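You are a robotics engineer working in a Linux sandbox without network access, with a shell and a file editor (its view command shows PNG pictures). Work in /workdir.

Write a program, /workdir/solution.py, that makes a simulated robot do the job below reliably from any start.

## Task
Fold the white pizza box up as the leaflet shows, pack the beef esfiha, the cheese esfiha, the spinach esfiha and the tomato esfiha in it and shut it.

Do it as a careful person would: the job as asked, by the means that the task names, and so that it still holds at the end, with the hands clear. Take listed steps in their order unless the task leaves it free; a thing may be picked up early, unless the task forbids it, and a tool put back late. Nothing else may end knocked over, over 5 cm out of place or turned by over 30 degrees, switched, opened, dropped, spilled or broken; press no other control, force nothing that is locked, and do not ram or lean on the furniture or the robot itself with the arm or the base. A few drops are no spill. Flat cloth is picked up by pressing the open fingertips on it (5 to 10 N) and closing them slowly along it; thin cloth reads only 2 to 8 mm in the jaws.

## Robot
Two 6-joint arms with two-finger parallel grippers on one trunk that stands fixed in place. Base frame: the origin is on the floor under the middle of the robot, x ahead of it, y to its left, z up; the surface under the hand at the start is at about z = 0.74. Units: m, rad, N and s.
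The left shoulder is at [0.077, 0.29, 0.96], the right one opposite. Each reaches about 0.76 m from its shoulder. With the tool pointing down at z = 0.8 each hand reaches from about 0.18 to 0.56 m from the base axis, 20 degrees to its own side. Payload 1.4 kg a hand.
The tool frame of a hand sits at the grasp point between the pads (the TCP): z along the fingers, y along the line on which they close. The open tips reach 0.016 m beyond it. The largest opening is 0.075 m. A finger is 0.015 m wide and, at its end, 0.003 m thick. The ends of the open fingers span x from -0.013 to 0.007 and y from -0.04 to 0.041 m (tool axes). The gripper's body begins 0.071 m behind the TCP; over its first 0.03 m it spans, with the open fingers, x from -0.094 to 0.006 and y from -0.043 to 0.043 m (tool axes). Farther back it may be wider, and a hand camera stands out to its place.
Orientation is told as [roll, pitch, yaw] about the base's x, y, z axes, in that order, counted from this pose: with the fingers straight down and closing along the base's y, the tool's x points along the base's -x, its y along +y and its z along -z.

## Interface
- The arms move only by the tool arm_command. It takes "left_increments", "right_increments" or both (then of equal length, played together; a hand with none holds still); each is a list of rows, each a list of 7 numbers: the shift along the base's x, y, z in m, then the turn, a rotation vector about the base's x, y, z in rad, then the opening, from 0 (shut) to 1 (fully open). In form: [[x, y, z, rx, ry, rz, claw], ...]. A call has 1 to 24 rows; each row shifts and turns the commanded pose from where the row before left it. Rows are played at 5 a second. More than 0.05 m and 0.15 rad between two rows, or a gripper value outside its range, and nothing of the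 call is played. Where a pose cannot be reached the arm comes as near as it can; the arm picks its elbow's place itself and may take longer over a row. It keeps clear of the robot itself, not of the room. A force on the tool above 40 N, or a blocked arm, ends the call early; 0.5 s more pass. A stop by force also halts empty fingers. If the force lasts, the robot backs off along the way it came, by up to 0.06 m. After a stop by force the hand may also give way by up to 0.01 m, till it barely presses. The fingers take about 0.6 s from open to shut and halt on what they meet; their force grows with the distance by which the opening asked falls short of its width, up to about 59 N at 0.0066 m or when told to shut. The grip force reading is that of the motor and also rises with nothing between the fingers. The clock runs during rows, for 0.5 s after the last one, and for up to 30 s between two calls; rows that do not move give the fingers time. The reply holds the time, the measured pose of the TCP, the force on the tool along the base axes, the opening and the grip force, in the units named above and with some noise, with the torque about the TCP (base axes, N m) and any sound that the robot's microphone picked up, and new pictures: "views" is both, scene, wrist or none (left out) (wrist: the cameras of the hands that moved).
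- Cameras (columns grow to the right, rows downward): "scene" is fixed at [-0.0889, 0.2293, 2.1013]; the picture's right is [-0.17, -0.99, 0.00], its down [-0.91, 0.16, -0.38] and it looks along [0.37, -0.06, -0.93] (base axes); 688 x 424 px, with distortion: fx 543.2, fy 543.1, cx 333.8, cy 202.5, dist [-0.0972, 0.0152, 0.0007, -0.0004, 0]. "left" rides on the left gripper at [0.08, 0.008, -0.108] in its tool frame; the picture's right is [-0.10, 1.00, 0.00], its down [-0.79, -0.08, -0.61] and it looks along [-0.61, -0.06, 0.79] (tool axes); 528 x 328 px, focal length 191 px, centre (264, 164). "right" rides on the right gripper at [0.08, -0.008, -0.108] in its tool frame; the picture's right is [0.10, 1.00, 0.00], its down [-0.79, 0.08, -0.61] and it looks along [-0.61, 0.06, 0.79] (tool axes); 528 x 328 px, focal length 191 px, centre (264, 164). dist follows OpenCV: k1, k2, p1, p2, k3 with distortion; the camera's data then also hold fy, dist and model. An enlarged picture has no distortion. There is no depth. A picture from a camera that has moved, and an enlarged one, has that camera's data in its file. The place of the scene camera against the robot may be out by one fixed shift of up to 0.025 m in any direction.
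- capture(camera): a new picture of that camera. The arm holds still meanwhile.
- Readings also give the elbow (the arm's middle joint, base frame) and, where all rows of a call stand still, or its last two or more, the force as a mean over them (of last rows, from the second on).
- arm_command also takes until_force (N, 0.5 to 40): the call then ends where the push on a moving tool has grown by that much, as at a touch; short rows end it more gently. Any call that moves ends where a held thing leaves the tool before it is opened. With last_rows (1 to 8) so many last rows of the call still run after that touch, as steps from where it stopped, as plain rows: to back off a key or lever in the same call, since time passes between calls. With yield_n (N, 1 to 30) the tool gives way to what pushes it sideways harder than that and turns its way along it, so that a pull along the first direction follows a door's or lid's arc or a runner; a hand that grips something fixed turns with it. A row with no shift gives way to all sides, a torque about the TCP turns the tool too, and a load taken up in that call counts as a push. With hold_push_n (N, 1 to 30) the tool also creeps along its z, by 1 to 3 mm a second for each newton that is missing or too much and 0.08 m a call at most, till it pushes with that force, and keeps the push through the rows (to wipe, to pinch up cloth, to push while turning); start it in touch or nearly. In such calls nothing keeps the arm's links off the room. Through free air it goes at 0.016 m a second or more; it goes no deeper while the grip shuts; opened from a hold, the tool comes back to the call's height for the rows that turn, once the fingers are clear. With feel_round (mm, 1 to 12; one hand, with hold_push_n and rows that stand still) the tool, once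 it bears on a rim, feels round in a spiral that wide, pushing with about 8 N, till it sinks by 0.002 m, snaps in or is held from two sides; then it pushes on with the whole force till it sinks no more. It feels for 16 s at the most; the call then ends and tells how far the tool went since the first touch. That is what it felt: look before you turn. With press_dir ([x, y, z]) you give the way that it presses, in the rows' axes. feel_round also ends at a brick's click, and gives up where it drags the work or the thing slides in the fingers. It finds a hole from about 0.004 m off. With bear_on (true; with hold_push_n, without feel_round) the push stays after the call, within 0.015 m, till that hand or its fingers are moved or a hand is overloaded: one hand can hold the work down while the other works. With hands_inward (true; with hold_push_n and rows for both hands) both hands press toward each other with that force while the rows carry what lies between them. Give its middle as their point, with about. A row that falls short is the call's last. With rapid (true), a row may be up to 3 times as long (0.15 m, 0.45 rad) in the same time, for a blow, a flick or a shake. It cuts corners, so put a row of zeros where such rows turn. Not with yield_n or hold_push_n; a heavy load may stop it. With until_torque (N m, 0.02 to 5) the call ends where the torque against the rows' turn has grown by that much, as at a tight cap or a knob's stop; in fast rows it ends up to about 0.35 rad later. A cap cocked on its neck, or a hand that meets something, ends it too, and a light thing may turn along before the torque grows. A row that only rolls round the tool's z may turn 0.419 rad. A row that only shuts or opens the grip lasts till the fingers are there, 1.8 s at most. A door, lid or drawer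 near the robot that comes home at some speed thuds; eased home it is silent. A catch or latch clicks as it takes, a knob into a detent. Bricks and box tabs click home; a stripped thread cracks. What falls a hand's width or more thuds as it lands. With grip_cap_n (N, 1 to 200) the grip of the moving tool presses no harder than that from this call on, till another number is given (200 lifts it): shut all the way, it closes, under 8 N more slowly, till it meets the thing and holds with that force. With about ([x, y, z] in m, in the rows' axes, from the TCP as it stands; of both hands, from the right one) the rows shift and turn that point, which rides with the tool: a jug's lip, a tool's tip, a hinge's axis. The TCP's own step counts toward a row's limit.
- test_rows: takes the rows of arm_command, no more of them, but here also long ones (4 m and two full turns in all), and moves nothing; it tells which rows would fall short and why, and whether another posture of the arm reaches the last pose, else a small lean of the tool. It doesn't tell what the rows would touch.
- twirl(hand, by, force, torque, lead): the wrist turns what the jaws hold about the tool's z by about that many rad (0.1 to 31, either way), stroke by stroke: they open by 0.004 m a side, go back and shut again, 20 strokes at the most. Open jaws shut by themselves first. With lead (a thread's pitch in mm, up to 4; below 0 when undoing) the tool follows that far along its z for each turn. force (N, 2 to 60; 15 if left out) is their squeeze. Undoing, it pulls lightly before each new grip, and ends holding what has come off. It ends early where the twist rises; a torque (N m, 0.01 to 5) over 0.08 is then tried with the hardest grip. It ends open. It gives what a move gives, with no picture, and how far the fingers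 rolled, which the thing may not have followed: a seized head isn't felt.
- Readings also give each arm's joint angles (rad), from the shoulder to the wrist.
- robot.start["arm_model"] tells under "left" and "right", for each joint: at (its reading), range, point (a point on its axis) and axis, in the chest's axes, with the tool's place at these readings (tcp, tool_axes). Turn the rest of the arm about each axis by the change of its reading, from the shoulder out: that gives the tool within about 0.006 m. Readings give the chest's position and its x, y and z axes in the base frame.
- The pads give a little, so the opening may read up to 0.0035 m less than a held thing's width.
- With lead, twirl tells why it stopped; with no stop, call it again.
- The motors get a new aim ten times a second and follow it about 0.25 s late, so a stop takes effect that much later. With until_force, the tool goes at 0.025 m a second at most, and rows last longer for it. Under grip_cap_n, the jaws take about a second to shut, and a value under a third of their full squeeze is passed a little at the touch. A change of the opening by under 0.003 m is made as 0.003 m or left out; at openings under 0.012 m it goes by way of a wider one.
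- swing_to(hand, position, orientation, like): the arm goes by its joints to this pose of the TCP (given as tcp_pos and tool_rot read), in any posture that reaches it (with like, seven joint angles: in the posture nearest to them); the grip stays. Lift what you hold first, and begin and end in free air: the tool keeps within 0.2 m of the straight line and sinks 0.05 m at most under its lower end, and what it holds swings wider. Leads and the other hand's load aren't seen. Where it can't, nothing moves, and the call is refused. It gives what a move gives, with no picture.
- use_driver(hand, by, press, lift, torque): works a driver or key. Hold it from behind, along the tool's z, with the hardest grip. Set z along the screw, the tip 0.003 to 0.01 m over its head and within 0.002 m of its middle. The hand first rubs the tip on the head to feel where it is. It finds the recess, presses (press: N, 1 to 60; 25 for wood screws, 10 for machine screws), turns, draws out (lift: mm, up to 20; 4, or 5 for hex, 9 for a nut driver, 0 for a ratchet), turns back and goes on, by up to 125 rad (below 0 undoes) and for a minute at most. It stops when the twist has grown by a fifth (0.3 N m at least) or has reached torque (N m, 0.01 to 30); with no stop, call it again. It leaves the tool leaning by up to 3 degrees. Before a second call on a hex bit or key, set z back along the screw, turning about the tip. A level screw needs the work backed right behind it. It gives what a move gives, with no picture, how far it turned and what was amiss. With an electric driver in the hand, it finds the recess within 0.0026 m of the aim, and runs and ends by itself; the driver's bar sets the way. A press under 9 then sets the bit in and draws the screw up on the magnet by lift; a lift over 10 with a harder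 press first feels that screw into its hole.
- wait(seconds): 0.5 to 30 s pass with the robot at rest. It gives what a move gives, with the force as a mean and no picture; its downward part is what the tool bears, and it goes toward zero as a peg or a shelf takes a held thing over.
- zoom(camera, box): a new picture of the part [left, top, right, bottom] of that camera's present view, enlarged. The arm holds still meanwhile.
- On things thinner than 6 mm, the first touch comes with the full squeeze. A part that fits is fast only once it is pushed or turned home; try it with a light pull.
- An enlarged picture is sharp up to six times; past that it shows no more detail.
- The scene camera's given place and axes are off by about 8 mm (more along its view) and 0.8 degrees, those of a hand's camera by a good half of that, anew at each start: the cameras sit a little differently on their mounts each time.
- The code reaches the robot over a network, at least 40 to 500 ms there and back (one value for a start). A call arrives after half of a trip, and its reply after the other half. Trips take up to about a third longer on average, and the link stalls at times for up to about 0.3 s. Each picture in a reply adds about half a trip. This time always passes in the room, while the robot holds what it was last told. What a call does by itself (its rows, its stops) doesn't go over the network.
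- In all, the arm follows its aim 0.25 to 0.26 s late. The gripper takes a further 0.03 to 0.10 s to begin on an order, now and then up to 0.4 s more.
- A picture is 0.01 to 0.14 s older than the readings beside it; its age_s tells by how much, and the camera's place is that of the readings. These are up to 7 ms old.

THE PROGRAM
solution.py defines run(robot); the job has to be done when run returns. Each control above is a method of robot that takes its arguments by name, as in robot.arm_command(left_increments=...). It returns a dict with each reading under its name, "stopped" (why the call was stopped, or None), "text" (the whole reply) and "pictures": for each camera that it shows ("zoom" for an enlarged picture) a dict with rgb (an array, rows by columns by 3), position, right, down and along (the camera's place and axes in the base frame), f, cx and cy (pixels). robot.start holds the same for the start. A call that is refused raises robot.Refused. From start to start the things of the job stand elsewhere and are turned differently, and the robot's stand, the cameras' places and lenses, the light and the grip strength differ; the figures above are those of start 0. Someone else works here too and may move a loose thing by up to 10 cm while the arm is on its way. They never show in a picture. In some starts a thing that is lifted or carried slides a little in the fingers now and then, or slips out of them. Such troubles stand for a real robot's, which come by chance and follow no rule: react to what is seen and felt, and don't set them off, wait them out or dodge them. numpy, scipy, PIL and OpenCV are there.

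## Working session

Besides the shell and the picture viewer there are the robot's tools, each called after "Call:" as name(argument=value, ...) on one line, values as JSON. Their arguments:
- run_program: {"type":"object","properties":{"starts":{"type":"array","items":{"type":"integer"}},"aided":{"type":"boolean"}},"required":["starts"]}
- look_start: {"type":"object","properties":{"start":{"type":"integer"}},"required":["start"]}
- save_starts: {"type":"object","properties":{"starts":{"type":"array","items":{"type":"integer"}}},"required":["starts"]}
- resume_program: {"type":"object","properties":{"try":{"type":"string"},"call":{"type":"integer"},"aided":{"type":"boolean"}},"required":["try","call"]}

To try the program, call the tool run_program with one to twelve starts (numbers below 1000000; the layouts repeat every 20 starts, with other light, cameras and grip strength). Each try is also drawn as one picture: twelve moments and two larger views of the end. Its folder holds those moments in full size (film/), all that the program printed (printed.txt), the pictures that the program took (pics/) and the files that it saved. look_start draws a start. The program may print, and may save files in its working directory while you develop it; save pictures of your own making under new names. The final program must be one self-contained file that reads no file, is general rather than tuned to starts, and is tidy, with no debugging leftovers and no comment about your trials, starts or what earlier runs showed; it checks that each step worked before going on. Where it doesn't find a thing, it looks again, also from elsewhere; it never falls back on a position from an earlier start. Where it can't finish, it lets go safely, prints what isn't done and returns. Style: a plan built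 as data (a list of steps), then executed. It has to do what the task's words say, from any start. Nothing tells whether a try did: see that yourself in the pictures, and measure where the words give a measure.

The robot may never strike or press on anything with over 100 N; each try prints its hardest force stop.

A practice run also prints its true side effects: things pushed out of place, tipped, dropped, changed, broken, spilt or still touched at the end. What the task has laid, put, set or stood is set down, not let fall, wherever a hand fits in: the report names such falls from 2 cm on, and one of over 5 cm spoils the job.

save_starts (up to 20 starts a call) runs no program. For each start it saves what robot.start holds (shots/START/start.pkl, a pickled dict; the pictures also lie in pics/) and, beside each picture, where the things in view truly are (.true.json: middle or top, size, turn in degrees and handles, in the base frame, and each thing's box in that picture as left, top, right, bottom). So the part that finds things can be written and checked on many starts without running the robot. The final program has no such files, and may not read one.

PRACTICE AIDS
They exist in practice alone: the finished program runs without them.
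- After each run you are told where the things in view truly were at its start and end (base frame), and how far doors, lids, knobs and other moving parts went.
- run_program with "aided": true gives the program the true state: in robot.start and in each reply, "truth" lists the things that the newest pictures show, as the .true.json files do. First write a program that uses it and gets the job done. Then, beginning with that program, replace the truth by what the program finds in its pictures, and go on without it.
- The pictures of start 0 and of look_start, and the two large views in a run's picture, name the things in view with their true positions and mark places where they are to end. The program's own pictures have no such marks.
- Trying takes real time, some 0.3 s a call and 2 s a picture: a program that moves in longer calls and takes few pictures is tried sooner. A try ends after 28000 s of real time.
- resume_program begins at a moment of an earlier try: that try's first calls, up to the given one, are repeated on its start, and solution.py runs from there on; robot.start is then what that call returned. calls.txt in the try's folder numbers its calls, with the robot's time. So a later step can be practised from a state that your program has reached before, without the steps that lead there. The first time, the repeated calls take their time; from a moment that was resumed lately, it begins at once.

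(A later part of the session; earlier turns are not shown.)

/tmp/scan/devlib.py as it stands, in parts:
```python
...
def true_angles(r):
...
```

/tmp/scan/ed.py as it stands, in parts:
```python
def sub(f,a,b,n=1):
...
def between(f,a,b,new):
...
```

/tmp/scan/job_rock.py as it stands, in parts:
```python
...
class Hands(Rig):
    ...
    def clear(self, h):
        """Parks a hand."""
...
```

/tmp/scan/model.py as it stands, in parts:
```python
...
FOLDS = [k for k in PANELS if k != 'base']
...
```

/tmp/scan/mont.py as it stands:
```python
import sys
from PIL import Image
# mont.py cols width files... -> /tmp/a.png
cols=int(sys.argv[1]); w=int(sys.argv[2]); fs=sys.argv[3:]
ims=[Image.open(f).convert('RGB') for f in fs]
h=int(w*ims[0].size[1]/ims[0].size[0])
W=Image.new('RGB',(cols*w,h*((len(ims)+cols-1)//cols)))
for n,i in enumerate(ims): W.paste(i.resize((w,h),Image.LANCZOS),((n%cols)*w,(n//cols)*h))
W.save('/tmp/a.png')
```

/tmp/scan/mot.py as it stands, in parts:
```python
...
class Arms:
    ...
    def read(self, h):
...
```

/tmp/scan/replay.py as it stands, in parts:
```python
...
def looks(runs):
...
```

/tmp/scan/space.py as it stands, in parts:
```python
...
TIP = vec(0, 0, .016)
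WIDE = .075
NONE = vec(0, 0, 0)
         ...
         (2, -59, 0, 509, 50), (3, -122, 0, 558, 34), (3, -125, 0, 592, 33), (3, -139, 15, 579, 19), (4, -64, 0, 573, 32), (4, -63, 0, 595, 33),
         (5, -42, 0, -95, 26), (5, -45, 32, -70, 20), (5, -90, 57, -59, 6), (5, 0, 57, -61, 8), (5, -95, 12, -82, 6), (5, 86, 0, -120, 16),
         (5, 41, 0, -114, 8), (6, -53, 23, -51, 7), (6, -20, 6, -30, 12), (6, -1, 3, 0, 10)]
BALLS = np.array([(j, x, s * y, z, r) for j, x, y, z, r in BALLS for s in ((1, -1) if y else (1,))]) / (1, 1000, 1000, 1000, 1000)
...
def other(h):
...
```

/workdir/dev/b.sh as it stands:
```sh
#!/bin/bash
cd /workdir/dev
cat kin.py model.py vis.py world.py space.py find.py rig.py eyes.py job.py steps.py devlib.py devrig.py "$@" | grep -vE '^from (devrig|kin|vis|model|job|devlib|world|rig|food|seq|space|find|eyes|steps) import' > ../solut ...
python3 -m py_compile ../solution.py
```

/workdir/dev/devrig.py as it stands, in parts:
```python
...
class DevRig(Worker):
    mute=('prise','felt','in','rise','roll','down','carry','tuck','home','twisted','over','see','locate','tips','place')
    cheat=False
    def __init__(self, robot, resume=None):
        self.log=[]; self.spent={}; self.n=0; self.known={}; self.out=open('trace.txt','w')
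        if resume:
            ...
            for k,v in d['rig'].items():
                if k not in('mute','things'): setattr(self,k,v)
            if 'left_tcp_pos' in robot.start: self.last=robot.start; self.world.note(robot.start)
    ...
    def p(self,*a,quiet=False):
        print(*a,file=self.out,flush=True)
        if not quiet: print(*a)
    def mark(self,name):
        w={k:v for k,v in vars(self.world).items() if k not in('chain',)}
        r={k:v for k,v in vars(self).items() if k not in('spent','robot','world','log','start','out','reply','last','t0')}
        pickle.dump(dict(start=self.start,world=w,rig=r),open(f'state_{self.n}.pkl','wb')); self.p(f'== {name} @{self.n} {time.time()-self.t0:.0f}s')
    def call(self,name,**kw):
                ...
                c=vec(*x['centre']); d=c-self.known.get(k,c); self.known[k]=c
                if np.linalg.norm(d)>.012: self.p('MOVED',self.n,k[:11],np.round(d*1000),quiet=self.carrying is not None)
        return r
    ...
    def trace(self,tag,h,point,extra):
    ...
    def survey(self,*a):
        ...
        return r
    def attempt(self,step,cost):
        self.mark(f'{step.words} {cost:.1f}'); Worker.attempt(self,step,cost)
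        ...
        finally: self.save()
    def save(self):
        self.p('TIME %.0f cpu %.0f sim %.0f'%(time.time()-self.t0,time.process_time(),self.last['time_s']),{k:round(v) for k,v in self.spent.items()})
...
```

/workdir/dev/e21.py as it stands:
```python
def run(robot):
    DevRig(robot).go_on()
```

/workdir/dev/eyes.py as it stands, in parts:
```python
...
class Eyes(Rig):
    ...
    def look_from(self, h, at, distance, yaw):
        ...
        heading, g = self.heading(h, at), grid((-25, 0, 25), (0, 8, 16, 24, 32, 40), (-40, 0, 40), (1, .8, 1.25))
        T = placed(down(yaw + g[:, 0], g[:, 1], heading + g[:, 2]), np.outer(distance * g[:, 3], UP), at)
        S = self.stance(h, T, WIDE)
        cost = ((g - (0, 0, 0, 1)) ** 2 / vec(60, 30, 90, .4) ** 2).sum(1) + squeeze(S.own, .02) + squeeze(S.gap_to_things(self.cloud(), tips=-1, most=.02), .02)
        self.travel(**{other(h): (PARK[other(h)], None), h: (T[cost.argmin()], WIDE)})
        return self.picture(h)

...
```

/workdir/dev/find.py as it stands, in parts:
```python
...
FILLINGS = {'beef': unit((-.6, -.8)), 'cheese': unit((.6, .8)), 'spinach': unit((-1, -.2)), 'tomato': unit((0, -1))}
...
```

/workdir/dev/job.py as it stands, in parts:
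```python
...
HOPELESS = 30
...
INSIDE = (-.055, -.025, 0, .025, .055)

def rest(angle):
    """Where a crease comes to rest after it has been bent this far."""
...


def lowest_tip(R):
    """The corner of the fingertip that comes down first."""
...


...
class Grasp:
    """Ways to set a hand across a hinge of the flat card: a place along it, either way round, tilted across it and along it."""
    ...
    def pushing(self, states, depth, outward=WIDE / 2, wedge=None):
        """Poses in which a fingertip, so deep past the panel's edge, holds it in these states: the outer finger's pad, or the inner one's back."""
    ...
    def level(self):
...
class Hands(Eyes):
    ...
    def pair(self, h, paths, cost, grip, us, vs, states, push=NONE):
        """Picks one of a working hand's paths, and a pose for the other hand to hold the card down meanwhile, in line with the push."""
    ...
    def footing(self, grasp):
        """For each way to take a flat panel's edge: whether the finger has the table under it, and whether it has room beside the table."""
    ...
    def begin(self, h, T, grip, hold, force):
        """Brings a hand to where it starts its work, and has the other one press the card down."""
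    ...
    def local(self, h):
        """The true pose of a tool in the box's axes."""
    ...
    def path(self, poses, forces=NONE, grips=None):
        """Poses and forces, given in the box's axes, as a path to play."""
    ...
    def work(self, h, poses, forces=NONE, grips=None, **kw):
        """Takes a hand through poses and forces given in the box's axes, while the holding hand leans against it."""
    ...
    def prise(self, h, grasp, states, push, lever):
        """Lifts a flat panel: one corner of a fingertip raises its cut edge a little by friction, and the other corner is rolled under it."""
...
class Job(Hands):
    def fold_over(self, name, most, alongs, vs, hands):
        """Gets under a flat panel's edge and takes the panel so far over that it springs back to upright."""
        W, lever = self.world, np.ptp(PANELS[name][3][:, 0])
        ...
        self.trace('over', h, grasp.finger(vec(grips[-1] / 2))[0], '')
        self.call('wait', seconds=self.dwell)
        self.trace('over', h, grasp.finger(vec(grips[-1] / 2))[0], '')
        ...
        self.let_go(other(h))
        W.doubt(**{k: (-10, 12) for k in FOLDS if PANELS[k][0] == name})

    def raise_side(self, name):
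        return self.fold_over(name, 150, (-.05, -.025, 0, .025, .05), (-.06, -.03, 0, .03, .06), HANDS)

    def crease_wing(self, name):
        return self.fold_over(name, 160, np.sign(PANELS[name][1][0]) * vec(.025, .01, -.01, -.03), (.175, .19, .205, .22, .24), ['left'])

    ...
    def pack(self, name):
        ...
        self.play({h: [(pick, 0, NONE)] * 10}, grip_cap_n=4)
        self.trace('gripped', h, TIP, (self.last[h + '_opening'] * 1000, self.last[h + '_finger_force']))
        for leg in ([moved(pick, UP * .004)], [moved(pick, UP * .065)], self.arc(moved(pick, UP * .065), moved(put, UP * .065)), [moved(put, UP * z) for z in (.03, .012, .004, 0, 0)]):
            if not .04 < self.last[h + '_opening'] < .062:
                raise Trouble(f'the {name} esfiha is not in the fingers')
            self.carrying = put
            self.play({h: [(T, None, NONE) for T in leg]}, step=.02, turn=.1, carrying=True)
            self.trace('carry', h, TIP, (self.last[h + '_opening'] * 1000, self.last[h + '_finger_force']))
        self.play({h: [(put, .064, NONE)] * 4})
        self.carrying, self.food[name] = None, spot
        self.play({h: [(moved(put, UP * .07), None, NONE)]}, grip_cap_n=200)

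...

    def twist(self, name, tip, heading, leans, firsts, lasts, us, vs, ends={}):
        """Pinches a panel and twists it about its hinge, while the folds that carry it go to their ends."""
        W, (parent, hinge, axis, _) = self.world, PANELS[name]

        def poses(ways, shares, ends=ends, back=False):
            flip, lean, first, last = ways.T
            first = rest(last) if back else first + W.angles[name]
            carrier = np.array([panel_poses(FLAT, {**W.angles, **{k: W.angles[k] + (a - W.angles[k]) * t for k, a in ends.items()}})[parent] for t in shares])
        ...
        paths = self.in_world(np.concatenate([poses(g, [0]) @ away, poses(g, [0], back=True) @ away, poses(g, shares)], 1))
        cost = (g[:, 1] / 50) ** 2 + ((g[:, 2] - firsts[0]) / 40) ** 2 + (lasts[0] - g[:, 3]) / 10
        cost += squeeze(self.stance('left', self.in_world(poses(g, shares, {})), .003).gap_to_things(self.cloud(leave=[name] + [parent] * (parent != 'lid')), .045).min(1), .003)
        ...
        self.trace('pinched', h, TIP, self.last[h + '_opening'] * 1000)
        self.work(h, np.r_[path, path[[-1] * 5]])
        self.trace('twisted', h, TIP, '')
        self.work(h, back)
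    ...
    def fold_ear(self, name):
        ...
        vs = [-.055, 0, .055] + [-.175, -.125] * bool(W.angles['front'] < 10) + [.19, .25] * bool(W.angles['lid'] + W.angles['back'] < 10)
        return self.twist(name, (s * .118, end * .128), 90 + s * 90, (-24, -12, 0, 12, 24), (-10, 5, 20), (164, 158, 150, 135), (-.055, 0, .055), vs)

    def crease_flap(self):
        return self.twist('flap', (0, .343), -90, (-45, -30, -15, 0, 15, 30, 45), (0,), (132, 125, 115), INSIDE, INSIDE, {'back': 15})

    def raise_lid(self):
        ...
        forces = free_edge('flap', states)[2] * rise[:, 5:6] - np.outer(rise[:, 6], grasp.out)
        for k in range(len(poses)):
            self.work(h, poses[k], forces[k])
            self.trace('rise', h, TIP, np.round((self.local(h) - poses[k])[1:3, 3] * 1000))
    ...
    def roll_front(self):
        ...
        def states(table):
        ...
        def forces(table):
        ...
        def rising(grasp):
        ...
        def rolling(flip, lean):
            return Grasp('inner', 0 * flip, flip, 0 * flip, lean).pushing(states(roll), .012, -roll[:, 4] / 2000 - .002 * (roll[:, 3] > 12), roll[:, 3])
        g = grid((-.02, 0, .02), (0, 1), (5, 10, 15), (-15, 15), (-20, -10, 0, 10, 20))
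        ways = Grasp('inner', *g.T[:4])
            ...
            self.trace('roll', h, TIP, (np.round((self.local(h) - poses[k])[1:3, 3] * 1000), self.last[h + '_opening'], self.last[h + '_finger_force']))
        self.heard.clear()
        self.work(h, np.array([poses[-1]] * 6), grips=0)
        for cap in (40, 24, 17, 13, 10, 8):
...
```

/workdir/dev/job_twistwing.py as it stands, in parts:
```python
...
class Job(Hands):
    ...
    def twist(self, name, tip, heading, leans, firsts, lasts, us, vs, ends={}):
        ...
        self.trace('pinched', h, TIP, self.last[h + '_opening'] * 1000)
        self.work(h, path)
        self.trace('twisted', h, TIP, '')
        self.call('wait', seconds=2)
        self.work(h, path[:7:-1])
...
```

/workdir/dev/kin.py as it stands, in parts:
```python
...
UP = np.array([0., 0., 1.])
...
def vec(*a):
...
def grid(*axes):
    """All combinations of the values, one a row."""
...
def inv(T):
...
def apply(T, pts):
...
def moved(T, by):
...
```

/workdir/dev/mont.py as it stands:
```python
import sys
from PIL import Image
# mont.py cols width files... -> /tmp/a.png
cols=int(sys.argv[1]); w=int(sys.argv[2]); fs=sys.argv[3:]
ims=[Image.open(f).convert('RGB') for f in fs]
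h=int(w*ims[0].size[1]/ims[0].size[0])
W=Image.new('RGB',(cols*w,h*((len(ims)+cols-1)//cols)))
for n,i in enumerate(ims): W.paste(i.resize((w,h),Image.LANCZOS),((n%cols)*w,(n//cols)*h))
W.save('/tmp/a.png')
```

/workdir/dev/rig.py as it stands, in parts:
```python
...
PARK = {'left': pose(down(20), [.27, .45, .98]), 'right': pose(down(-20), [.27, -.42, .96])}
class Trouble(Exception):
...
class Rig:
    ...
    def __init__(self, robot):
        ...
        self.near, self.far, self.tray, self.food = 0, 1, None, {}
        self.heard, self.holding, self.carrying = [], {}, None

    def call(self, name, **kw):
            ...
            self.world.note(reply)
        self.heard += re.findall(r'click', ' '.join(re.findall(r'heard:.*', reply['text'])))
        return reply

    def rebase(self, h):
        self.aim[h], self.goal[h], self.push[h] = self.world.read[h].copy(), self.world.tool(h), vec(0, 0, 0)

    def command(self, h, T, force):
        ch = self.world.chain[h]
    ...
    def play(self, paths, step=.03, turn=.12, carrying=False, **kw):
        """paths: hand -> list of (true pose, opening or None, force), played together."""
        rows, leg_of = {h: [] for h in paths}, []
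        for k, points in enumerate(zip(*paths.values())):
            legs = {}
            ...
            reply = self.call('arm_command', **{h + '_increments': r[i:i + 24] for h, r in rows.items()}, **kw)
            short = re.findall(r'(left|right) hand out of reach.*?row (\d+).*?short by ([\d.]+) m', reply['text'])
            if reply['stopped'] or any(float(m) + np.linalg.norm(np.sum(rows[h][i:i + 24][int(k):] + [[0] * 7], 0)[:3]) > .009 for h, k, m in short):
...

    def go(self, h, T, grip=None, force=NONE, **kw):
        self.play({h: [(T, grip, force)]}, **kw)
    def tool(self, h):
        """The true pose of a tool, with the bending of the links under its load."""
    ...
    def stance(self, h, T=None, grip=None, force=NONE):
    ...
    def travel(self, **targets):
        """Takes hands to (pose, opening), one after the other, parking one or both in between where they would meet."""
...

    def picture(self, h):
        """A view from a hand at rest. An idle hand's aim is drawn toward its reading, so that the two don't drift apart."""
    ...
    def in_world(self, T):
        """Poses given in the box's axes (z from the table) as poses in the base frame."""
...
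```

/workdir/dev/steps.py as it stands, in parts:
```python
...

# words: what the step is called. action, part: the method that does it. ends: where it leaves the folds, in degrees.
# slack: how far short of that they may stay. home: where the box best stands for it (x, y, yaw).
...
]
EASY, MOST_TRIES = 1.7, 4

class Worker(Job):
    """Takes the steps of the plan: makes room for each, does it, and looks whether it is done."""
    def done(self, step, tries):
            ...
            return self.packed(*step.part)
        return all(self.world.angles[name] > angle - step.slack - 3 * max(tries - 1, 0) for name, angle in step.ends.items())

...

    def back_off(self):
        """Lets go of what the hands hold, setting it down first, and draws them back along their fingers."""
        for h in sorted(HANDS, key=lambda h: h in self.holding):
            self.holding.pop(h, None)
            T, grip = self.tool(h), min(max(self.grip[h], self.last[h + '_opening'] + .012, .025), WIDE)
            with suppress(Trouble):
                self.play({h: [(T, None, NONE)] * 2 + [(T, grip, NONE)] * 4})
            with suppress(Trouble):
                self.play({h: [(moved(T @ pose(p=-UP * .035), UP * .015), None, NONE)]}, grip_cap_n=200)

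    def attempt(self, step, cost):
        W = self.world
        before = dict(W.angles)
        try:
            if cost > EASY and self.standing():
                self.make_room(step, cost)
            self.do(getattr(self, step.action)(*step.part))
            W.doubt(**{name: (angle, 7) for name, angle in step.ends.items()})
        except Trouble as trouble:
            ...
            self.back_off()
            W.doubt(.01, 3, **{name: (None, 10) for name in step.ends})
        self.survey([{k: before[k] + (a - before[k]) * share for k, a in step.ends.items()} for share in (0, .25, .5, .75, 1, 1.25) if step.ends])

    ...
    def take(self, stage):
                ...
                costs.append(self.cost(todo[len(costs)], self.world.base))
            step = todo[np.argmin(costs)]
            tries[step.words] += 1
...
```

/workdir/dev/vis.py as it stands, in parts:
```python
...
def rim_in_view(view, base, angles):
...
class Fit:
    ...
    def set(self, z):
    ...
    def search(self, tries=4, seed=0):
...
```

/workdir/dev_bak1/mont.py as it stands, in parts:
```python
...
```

```bash
cd /workdir/dev; cat > t49.py <<'EOF'
from replay import *
from PIL import Image
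def draw(v,fit,name,k=2):
    fit.set(fit.z); rim=rim_in_view(v,fit.base,fit.angles)
    im=cv2.resize(v.rgb,None,fx=k,fy=k,interpolation=cv2.INTER_CUBIC)
    for p in rim['px']: cv2.circle(im,tuple(np.int32((p+.5)*k)),1,(255,0,0),-1)
    Image.fromarray(im).save(name)
if __name__=='__main__':
  for r,n,W,cam,pic,rep in looks([67]):
    if n not in(340,427): continue
    v=W.view(cam,pic); T=true_angles(rep); print(n,{k:round(T[k]) for k in('front','top','inner') if k in T},{k:round(W.angles[k]) for k in('front','top','inner')})
    best=W.fit([v],2); print(' best',round(best.score),round(best.share,2),[round(best.angles[k]) for k in('front','top','inner')]); draw(v,best,f'/tmp/f{n}.png')
    for g in ((0,0,0),(43,1,1),(50,15,3),(55,35,6),(60,45,25),(70,55,50),(80,65,75),(90,81,98)):
        f=W.fit([v],0,best.base,{**best.angles,**dict(zip(('front','top','inner'),g))}); print('  ',g,round(f.score),round(f.share,2),[round(f.angles[k]) for k in('front','top','inner')])
EOF
python3 t49.py; python3 mont.py 1 1056 /tmp/f340.png /tmp/f427.png
```

```text
340 {'front': 57, 'top': 36, 'inner': 6} {'front': 0, 'top': 0, 'inner': 0}
 best 101 0.73 [3, 0, 1]
   (0, 0, 0) 104 0.74 [3, 0, 0]
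   (43, 1, 1) 95 0.71 [41, 0, 1]
   (50, 15, 3) 95 0.71 [51, 15, 3]
   (55, 35, 6) 126 0.83 [59, 34, 6]
   (60, 45, 25) 117 0.8 [56, 46, 29]
   (70, 55, 50) 72 0.69 [74, 56, 50]
   (80, 65, 75) 67 0.65 [73, 61, 74]
   (90, 81, 98) 92 0.74 [85, 85, 102]
427 {'top': 25, 'inner': 2} {'front': 90, 'top': 81, 'inner': 98}
 best 28 0.55 [86, 80, 98]
   (0, 0, 0) 38 0.51 [-1, 0, 0]
   (43, 1, 1) 48 0.55 [43, 2, 2]
   (50, 15, 3) 84 0.69 [51, 21, 9]
   (55, 35, 6) 83 0.69 [50, 29, 2]
   (60, 45, 25) 47 0.55 [60, 46, 26]
   (70, 55, 50) 44 0.56 [72, 58, 53]
   (80, 65, 75) 35 0.52 [87, 66, 76]
   (90, 81, 98) 44 0.58 [94, 81, 98]
```

View /tmp/a.png

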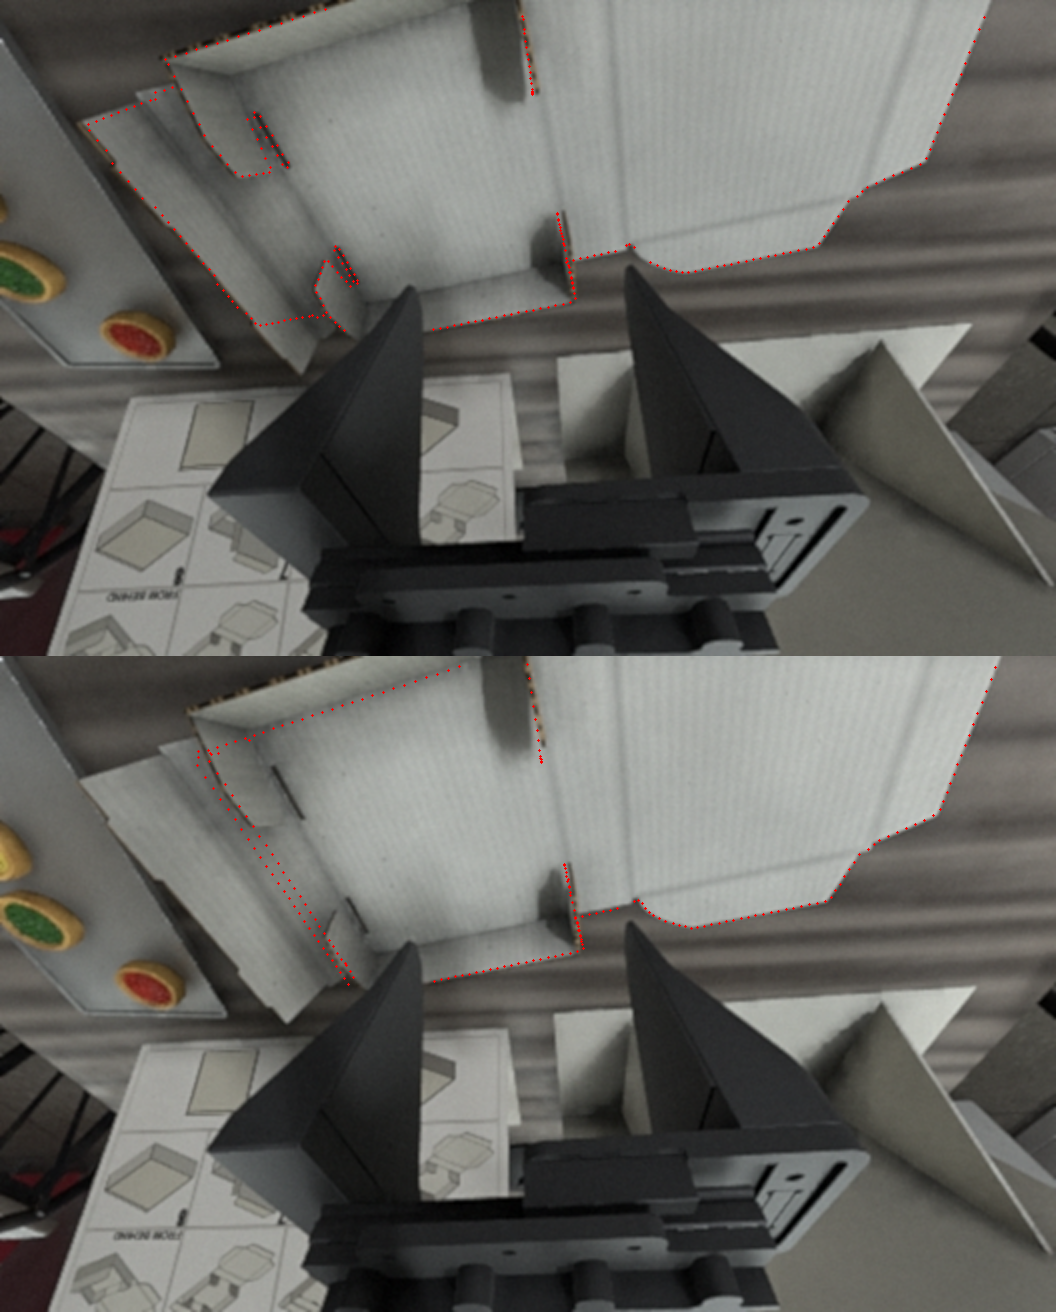

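```bash
cd /workdir/dev; head -12 kin.py; python3 - <<'EOF'
from ed import *
sub('space.py',"(5, 86, 0, -120, 16),\n         (5, 41, 0, -114, 8)","(5, 86, 0, -120, 24),\n         (5, 41, 0, -114, 12)")
# rig
between('rig.py',"        rows, leg_of = {h: [] for h in paths}, []\n","        for k, points in enumerate","        rows, leg_of, start = {h: [] for h in paths}, [], dict(self.aim)\n")
EOF
sed -n '40,46p' rig.py; cat ed.py
```

```text
from collections import namedtuple
from contextlib import suppress
from copy import copy
from functools import lru_cache

import cv2
import numpy as np
from scipy.spatial import ConvexHull, cKDTree
from scipy.spatial.transform import Rotation

DEG = np.pi / 180
UP = np.array([0., 0., 1.])
    def play(self, paths, step=.03, turn=.12, carrying=False, **kw):
        """paths: hand -> list of (true pose, opening or None, force), played together."""
        rows, leg_of, start = {h: [] for h in paths}, [], dict(self.aim)
        for k, points in enumerate(zip(*paths.values())):
            legs = {}
            for h, (T, grip, force) in zip(paths, points):
                aim, grip = self.command(h, T, vec(*force)), self.grip[h] if grip is None else grip
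def sub(f,a,b,n=1):
    s=open(f).read(); assert a in s,(f,a); open(f,'w').write(s.replace(a,b) if n==0 else s.replace(a,b,n))
def between(f,a,b,new):
    s=open(f).read(); i=s.index(a); j=s.index(b,i) if b else len(s); open(f,'w').write(s[:i]+new+s[j:])
```

```bash
cd /workdir/dev; python3 - <<'EOF'
from ed import *
sub('kin.py',"from functools import lru_cache","from functools import lru_cache, reduce")
between('rig.py',"            short = re.findall(","    def go(self","""            short = {h: (i + int(k), float(m)) for h, k, m in re.findall(r'(left|right) hand out of reach.*?row (\\d+).*?short by ([\\d.]+) m', reply['text'])}
            if why := reply['stopped']:
                at = re.search(r'row (\\d+)', why)
                at = min(i + (int(at[1]) - 1 if at else 23), len(leg_of) - 1)
                for h in rows:
                    self.aim[h], self.goal[h], self.push[h], self.grip[h] = self.world.read[h], self.world.tool(h), NONE, rows[h][at][6] * WIDE
                if carrying or 'left the tool' not in why:
                    raise Trouble(why)
                return self.play({h: path[leg_of[at]:] for h, path in paths.items()}, step, turn, **kw)
            if any(m + np.linalg.norm(np.sum(rows[h][k:i + 24] + [[0] * 7], 0)[:3]) > .009 for h, (k, m) in short.items()):
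                for h in rows:
                    played = np.array(rows[h][:min(short.values())[0]])
                    played[-1, :6] *= max(1 - short.get(h, (0, 0))[1] / (np.linalg.norm(played[-1, :3]) + 1e-6), 0)
                    self.aim[h], self.goal[h], self.grip[h] = reduce(nudged, played, start[h]), self.world.tool(h), played[-1, 6] * WIDE
                raise Trouble('a pose is out of reach')

""")
between('rig.py',"    def rebase(self","    def command(","")
sub('rig.py',"        self.heard += re.findall(r'click', ' '.join(re.findall(r'heard:.*', reply['text'])))\n","")
sub('rig.py',"self.heard, self.holding, self.carrying = [], {}, None","self.holding, self.carrying = {}, ()")
sub('rig.py',"    def picture(self, h):",'''    def back_off(self):
        """Sets down what is carried, lets go, and draws the hands back."""
        for h in sorted(HANDS, key=lambda h: h in self.holding):
            self.holding.pop(h, None)
            if self.carrying and .04 < self.last[h + '_opening'] < .062:
                place = min(self.carrying, key=lambda T: np.linalg.norm((T - self.goal[h])[:2, 3]))
                with suppress(Trouble):
                    self.play({h: [(moved(place, UP * z), None, NONE) for z in (max((self.goal[h] - place)[2, 3], 0), .004, 0)]})
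            T, grip = self.tool(h), min(max(self.grip[h], self.last[h + '_opening'] + .012, .025), WIDE)
            ways = moved(T, vec(UP * .015 - T[:3, 2] * .035, UP * .04, (.02, 0, .035)))
            with suppress(Trouble):
                self.play({h: [(T, None, NONE)] * 2 + [(T, grip, NONE)] * 4})
            with suppress(Trouble):
                self.go(h, ways[np.minimum(self.stance(h, ways).own, .01).argmax()], grip_cap_n=200)
        self.carrying = ()

    def picture(self, h):''')
between('steps.py',"    def back_off(self)","    def attempt(","")
sub('devrig.py',"quiet=self.carrying is not None","quiet=bool(self.carrying)")
sub('devrig.py',"if k not in('mute','things'): setattr(self,k,v)","if k not in('mute','things','carrying'): setattr(self,k,v)")
# eyes
sub('eyes.py',"np.outer(distance * g[:, 3], UP), at)","np.outer(distance * g[:, 3], (-.12, 0, 1)), at)")
sub('eyes.py',"""        self.travel(**{other(h): (PARK[other(h)], None), h: (T[cost.argmin()], WIDE)})
""","""        targets = {other(h): (PARK[other(h)], None), h: (T[cost.argmin()], WIDE)}
        try:
            self.travel(**targets)
        except Trouble:
            self.back_off()
            self.travel(**targets)
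""")
# job
between('job.py',"def rest(angle):","def lowest_tip","")
sub('job.py',"def fold_over(self, name, most, alongs, vs, hands):","def fold_over(self, name, most, dwell, alongs, vs, hands):")
sub('job.py',"takes the panel so far over that it springs back to upright","holds the panel so far over, and for so long, that it springs back to upright")
sub('job.py',"seconds=self.dwell","seconds=dwell")
sub('job.py',"self.fold_over(name, 150, (","self.fold_over(name, 150, 8, (")
sub('job.py',"self.fold_over(name, 160, np","self.fold_over(name, 160, 1, np")
sub('job.py',"W.doubt(**{k: (-10, 12) for k in FOLDS","W.doubt(**{k: (-16, 8) for k in FOLDS")
sub('job.py',"""def twist(self, name, tip, heading, leans, firsts, lasts, us, vs, ends={}):
        \"\"\"Pinches a panel and twists it about its hinge, while the folds that carry it go to their ends.\"\"\"""","""def twist(self, name, tip, heading, leans, firsts, lasts, rest, us, vs, ends={}):
        \"\"\"Pinches a panel and twists it past its angle of rest, while the folds that carry it go to their ends. A lesser twist is held for longer.\"\"\"""")
sub('job.py',"first = rest(last) if back else first + W.angles[name]","first = np.full(len(ways), rest) if back else first + W.angles[name]")
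sub('job.py',"(lasts[0] - g[:, 3]) / 10","(lasts[0] - g[:, 3]) / 25")
sub('job.py',"""        self.work(h, np.r_[path, path[[-1] * 5]])
""","""        self.work(h, path)
        self.call('wait', seconds=2.5 + .6 * float(lasts[0] - g[i, 3]))
""")
sub('job.py',"(-10, 5, 20), (164, 158, 150, 135), (","(-10, 5, 20, 35), (164, 158, 151, 144), 90, (")
sub('job.py',"(0,), (132, 125, 115), INSIDE","(0,), (130, 123, 115), 68, INSIDE")
sub('job.py',"        self.heard.clear()\n","")
sub('job.py',"            self.carrying = put\n","            self.carrying = pick, put\n")
sub('job.py',"self.carrying, self.food[name] = None, spot","self.carrying, self.food[name] = (), spot")
between('job.py',"        g = grid((-.02, 0, .02), (0, 1), (5, 10, 15), (-15, 15), (-20","        for k in range(len(poses)):\n            self.work(h, poses[k], forces(roll)[k]",'''        flat, g = W.angles['front'] < 25, grid((-.02, 0, .02), (0, 1), (5, 10, 15), (-15, 15), (-20, -10, 0, 10, 20))
        roll[:, :3] = np.maximum(roll[:, :3], [min(W.angles[name], 75) for name in ('front', 'top', 'inner')])
        ways = Grasp('inner', *g.T[:4])
        paths = [ways.level().pushing([{}], 0), rising(ways)[:, [1, 5, 8]]] * int(flat) + [rolling(g[:, 1], g[:, 4])[:, ::2]]
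        paths = self.in_world(np.concatenate(paths, 1))
        cost = .3 * (g[:, 0] / .1) ** 2 + ((g[:, 2] - 12) / 20) ** 2 + (g[:, 4] / 40) ** 2 + HOPELESS * (flat & ~self.footing(ways)[0])
        cost, i, hold = self.pair(h, paths, cost, .05, (-.05, -.025, 0, .025, .05), (0, .02, .04, .06), states(roll)[2::4], -ways.out * 10)
        yield cost
        self.trace('plan', None, None, (cost, g[i] * (1000, 1, 1, 1, 1), apply(inv(W.base) @ hold, TIP)[:2] * 1000))
        grasp = Grasp('inner', *g[i, :4])
        self.begin(h, moved(paths[i, 0], W.base[:3, :3] @ grasp.out * (.008 if flat else .05) + UP * .035), WIDE, hold, 26)
        if flat:
            self.prise(h, grasp, [{}], 10, .1)
            poses = rising(grasp)
            for k in range(len(poses)):
                self.work(h, poses[k], forces(rise)[k])
                self.trace('rise', h, TIP, np.round((self.local(h) - poses[k])[1:3, 3] * 1000))
            self.work(h, np.r_[poses[:4:-1], moved(poses[5], vec((0, -.02, 0), (0, -.09, 0)))])
        poses = rolling(g[i, 1], g[i, 4])
        self.work(h, moved(poses[0], grasp.out * .05), grips=roll[0, 4] / 1000)
''')
sub('job.py',"""self.last[h + '_finger_force']))
        self.work(h, np.array([poses[-1]] * 6), grips=0)""","""self.last[h + '_finger_force']))
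            if np.abs((self.local(h) - poses[k])[1:3, 3]).max() > .018:
                raise Trouble('the wall does not roll over')
        self.work(h, np.array([poses[-1]] * 6), grips=0)""")
# steps
between('steps.py',"# words:","EASY, MOST",'''# words: what the step is called. action, part: the method that does it. folds: the angles at which a try may leave them; the last is the aim.
# slack: how far short of the aim they may stay. home: where the box best stands for the step (x, y, yaw). Angles are in degrees.
Step = namedtuple('Step', 'words action part folds slack home')
WALLS, LID = (.37, .13, -3), (.365, .1, 0)
UPRIGHT = 0, 22, 45, 68, 110, 89
# Stages follow each other; the steps of one stage may go in any order.
PLAN = [
    [Step(f'raise the {words} side wall', 'raise_side', (name,), {name: UPRIGHT}, 6, WALLS) for words, name in (('far', 'sideF'), ('near', 'sideN'))],
    [Step(f'fold in the {words} ear', 'fold_ear', (name,), {name: UPRIGHT}, 5, WALLS)
     for words, name in (('far front', 'fearF'), ('far back', 'bearF'), ('near front', 'fearN'), ('near back', 'bearN'))],
    [Step('roll the front wall over the ears', 'roll_front', (),
          dict(front=(0, 20, 43, 50, 55, 62, 75, 90), top=(0, 0, 1, 15, 35, 48, 60, 81), inner=(0, 0, 1, 3, 6, 28, 60, 98)), 14, WALLS)],
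    [Step(f'fold in the {words} wing', 'crease_wing', (name,), {name: UPRIGHT}, 11, LID) for words, name in (('far', 'wingF'), ('near', 'wingN'))],
    [Step('raise the back wall and the lid', 'raise_lid', (), dict(back=(0, 12, 25, 40), lid=(0, 0, 2, 9)), 15, LID)],
    [Step('fold in the flap', 'crease_flap', (), dict(flap=(0, 22, 45, 90, 68)), 12, LID)],
    [Step(f'pack the {name} esfiha', 'pack', (name,), {}, 0, LID) for name in FILLINGS],
    [Step('shut the lid', 'shut', (), dict(back=(45, 50, 60, 86, 86, 88), lid=(20, 35, 50, 78, 78, 93), flap=(68, 68, 68, 68, -7, 86)), 8, LID)],
]
''')
sub('steps.py',"return all(self.world.angles[name] > angle - step.slack - 3 * max(tries - 1, 0) for name, angle in step.ends.items())","return all(self.world.angles[name] > angles[-1] - step.slack - 3 * max(tries - 1, 0) for name, angles in step.folds.items())")
sub('steps.py',"        before = dict(W.angles)\n","        before = {name: W.angles[name] for name in step.folds}\n")
sub('steps.py',"W.doubt(**{name: (angle, 7) for name, angle in step.ends.items()})","W.doubt(**{name: (angles[-1], 7) for name, angles in step.folds.items()})")
sub('steps.py',"for name in step.ends})\n        self.survey([{k: before[k] + (a - before[k]) * share for k, a in step.ends.items()} for share in (0, .25, .5, .75, 1, 1.25) if step.ends])","for name in step.folds})\n        self.survey([before] + [dict(zip(step.folds, angles)) for angles in zip(*step.folds.values())])")
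sub('steps.py',"step = todo[np.argmin(costs)]","step = todo[np.round(costs, 1).argmin()]")
EOF
grep -n "FILLINGS =" -A3 find.py; cat t47.py dry.py | head -70; ./b.sh e21.py; time python3 t47.py 3 2>&1 | tail -32 | cut -c1-160
```

```text
5:FILLINGS = {'beef': unit((-.6, -.8)), 'cheese': unit((.6, .8)), 'spinach': unit((-1, -.2)), 'tomato': unit((0, -1))}
6-FOOD_POINTS = np.vstack([spin(UP, np.arange(0, 360, 15)) @ vec(r, 0, FOOD_HEIGHT) for r in (.009, .018, FOOD_RADIUS)])
7-TRAY = vec(.15, .0775)
8-TRAY_CORNERS = vec((1, 1, 1), (-1, 1, 1), (-1, -1, 1), (1, -1, 1)) * (*TRAY, .006)
from dry import *
from t42 import truth
import sys
E=[.205,.155,.155,.305,.155,.255,.305,.205,.255,.255,.355,.305,.305,.155,.255,.255,.305,.155,.205,.255]
def setup(s):
    A=Dry(Fake(s)); T=things(truth(s)); A.world.base=true_box(truth(s)); A.near,A.far=E[s],E[s]+.39
    A.food={k:vec(*T[k+' esfiha']['centre'][:2],FOOD_FLOOR) for k in FILLINGS if k+' esfiha' in T}
    if 'esfiha tray' in T: t=T['esfiha tray']; A.tray=box_pose(*t['centre'][:2],(t['yaw']+90)*DEG)
    A.world.see_tips=lambda *a: True
    return A
if __name__=='__main__':
  for s in map(int,sys.argv[1:]):
    print('#########',s); A=setup(s); A.mute+=('pinched','gripped','shift','scoop')
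    try: A.learn_arm('left'); A.learn_arm('right')
    except Trouble as e: print('calib',e)
    A.go_on(0)
from devrig import *
class Fake:
    def __init__(s,n): s.start=pickle.load(open(f'/workdir/shots/{n}/start.pkl','rb'))
class Dry(DevRig):
    """No robot: the arms do just what they are told."""
    def call(s,name,**kw):
        s.n+=1
        for h in HANDS: s.world.q[h]=s.world.chain[h].solve(s.aim[h])[0]; s.world.read[h]=s.aim[h].copy()
        s.reply={}; s.last={**s.last,'right_opening':.054}; return {'stopped':None,'text':'','pictures':{'zoom':None}}
    def feel(s,*a): pass
    def prise(s,*a): pass
    def see(s,*a): pass
    def picture(s,h): pass
    def locate(s,*a): return True
    def food_in(s,v): return s.food
    def mark(s,name): s.p('==',name,'%.0fs'%(time.time()-s.t0))
    def save(s): pass
== roll the front wall over the ears 0.2 36s
106 plan (0.16302801321558433, array([  0.,   1.,   5., -15.,   0.]), array([-0.5, 39.3])) 
146 box [370. 125.  -0.]  front=90(+0) top=81(+0) inner=98(+0)
== fold in the far wing 0.7 38s
146 plan ('left', [0.66], array([ 25.,   1.,  10., -15.]), array([ -9.4, 208.7])) 
160 box [370. 125.  -0.]  wingF=89(+0)
== fold in the near wing 5.2 40s
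160 plan (0.0, 'left', 'sideN', array([1., 0., 0.])) 
168 box [390.  95. -14.]  
168 plan ('left', [1.5], array([30.,  0.,  5., 15.]), array([-19.2, 219.6])) 
182 box [390.  95. -14.]  wingN=89(+0)
== raise the back wall and the lid 1.6 52s
182 plan (1.5921374441893326, array([-40.,   0.,  10., -15.]), array([  5.9, -25.7])) 
200 box [390.  95. -14.]  back=40(+0) lid=9(+0)
== fold in the flap 0.4 56s
200 plan ('left', [0.36, 30.0], array([  1.,  30.,   0., 130.]), array([0.1, 0. ])) 
213 box [390.  95. -14.]  flap=68(+0)
== pack the beef esfiha 0.3 58s
215 plan (24, 0.09, 0.26) 
226 box [390.  95. -14.]  
== pack the cheese esfiha 0.2 59s
228 plan (0, 0.16, 0.16) 
240 box [390.  95. -14.]  
== pack the spinach esfiha 0.3 61s
242 plan (24, 0.09, 0.33) 
254 box [390.  95. -14.]  
== pack the tomato esfiha 0.0 62s
256 plan (0, 0.0, 0.01) 
267 box [390.  95. -14.]  
== shut the lid 1.5 63s
292 box [390.  95. -14.]  back=88(+0) lid=93(+0) flap=86(+0)
== end 64s
real	1m5.590s
user	1m4.657s
sys	0m0.844s
```

```bash
cd /workdir/dev; python3 - <<'EOF'
from ed import *
sub('devrig.py',"        if not quiet: print(*a)\n","        if not quiet: print(*a,file=self.brief,flush=True)\n        if str(a[0]).startswith(('GAVE','TIME')) or self.loud and not quiet: print(*a)\n")
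sub('devrig.py',"    cheat=False\n","    cheat=loud=False\n")
sub('devrig.py',"self.out=open('trace.txt','w')","self.out=open('trace.txt','w'); self.brief=open('brief.txt','w')")
sub('devrig.py',"if k not in('spent',","if k not in('brief','spent',")
sub('devrig.py',"    def save(self):","    def back_off(self):\n        import sys; self.p(self.n,'BACK OFF',str(sys.exc_info()[1])[:80]); Worker.back_off(self)\n    def save(self):")
sub('dry.py','    """No robot','    loud=True\n    """No robot')
EOF
./b.sh e21.py
```

```text
(no output)
```

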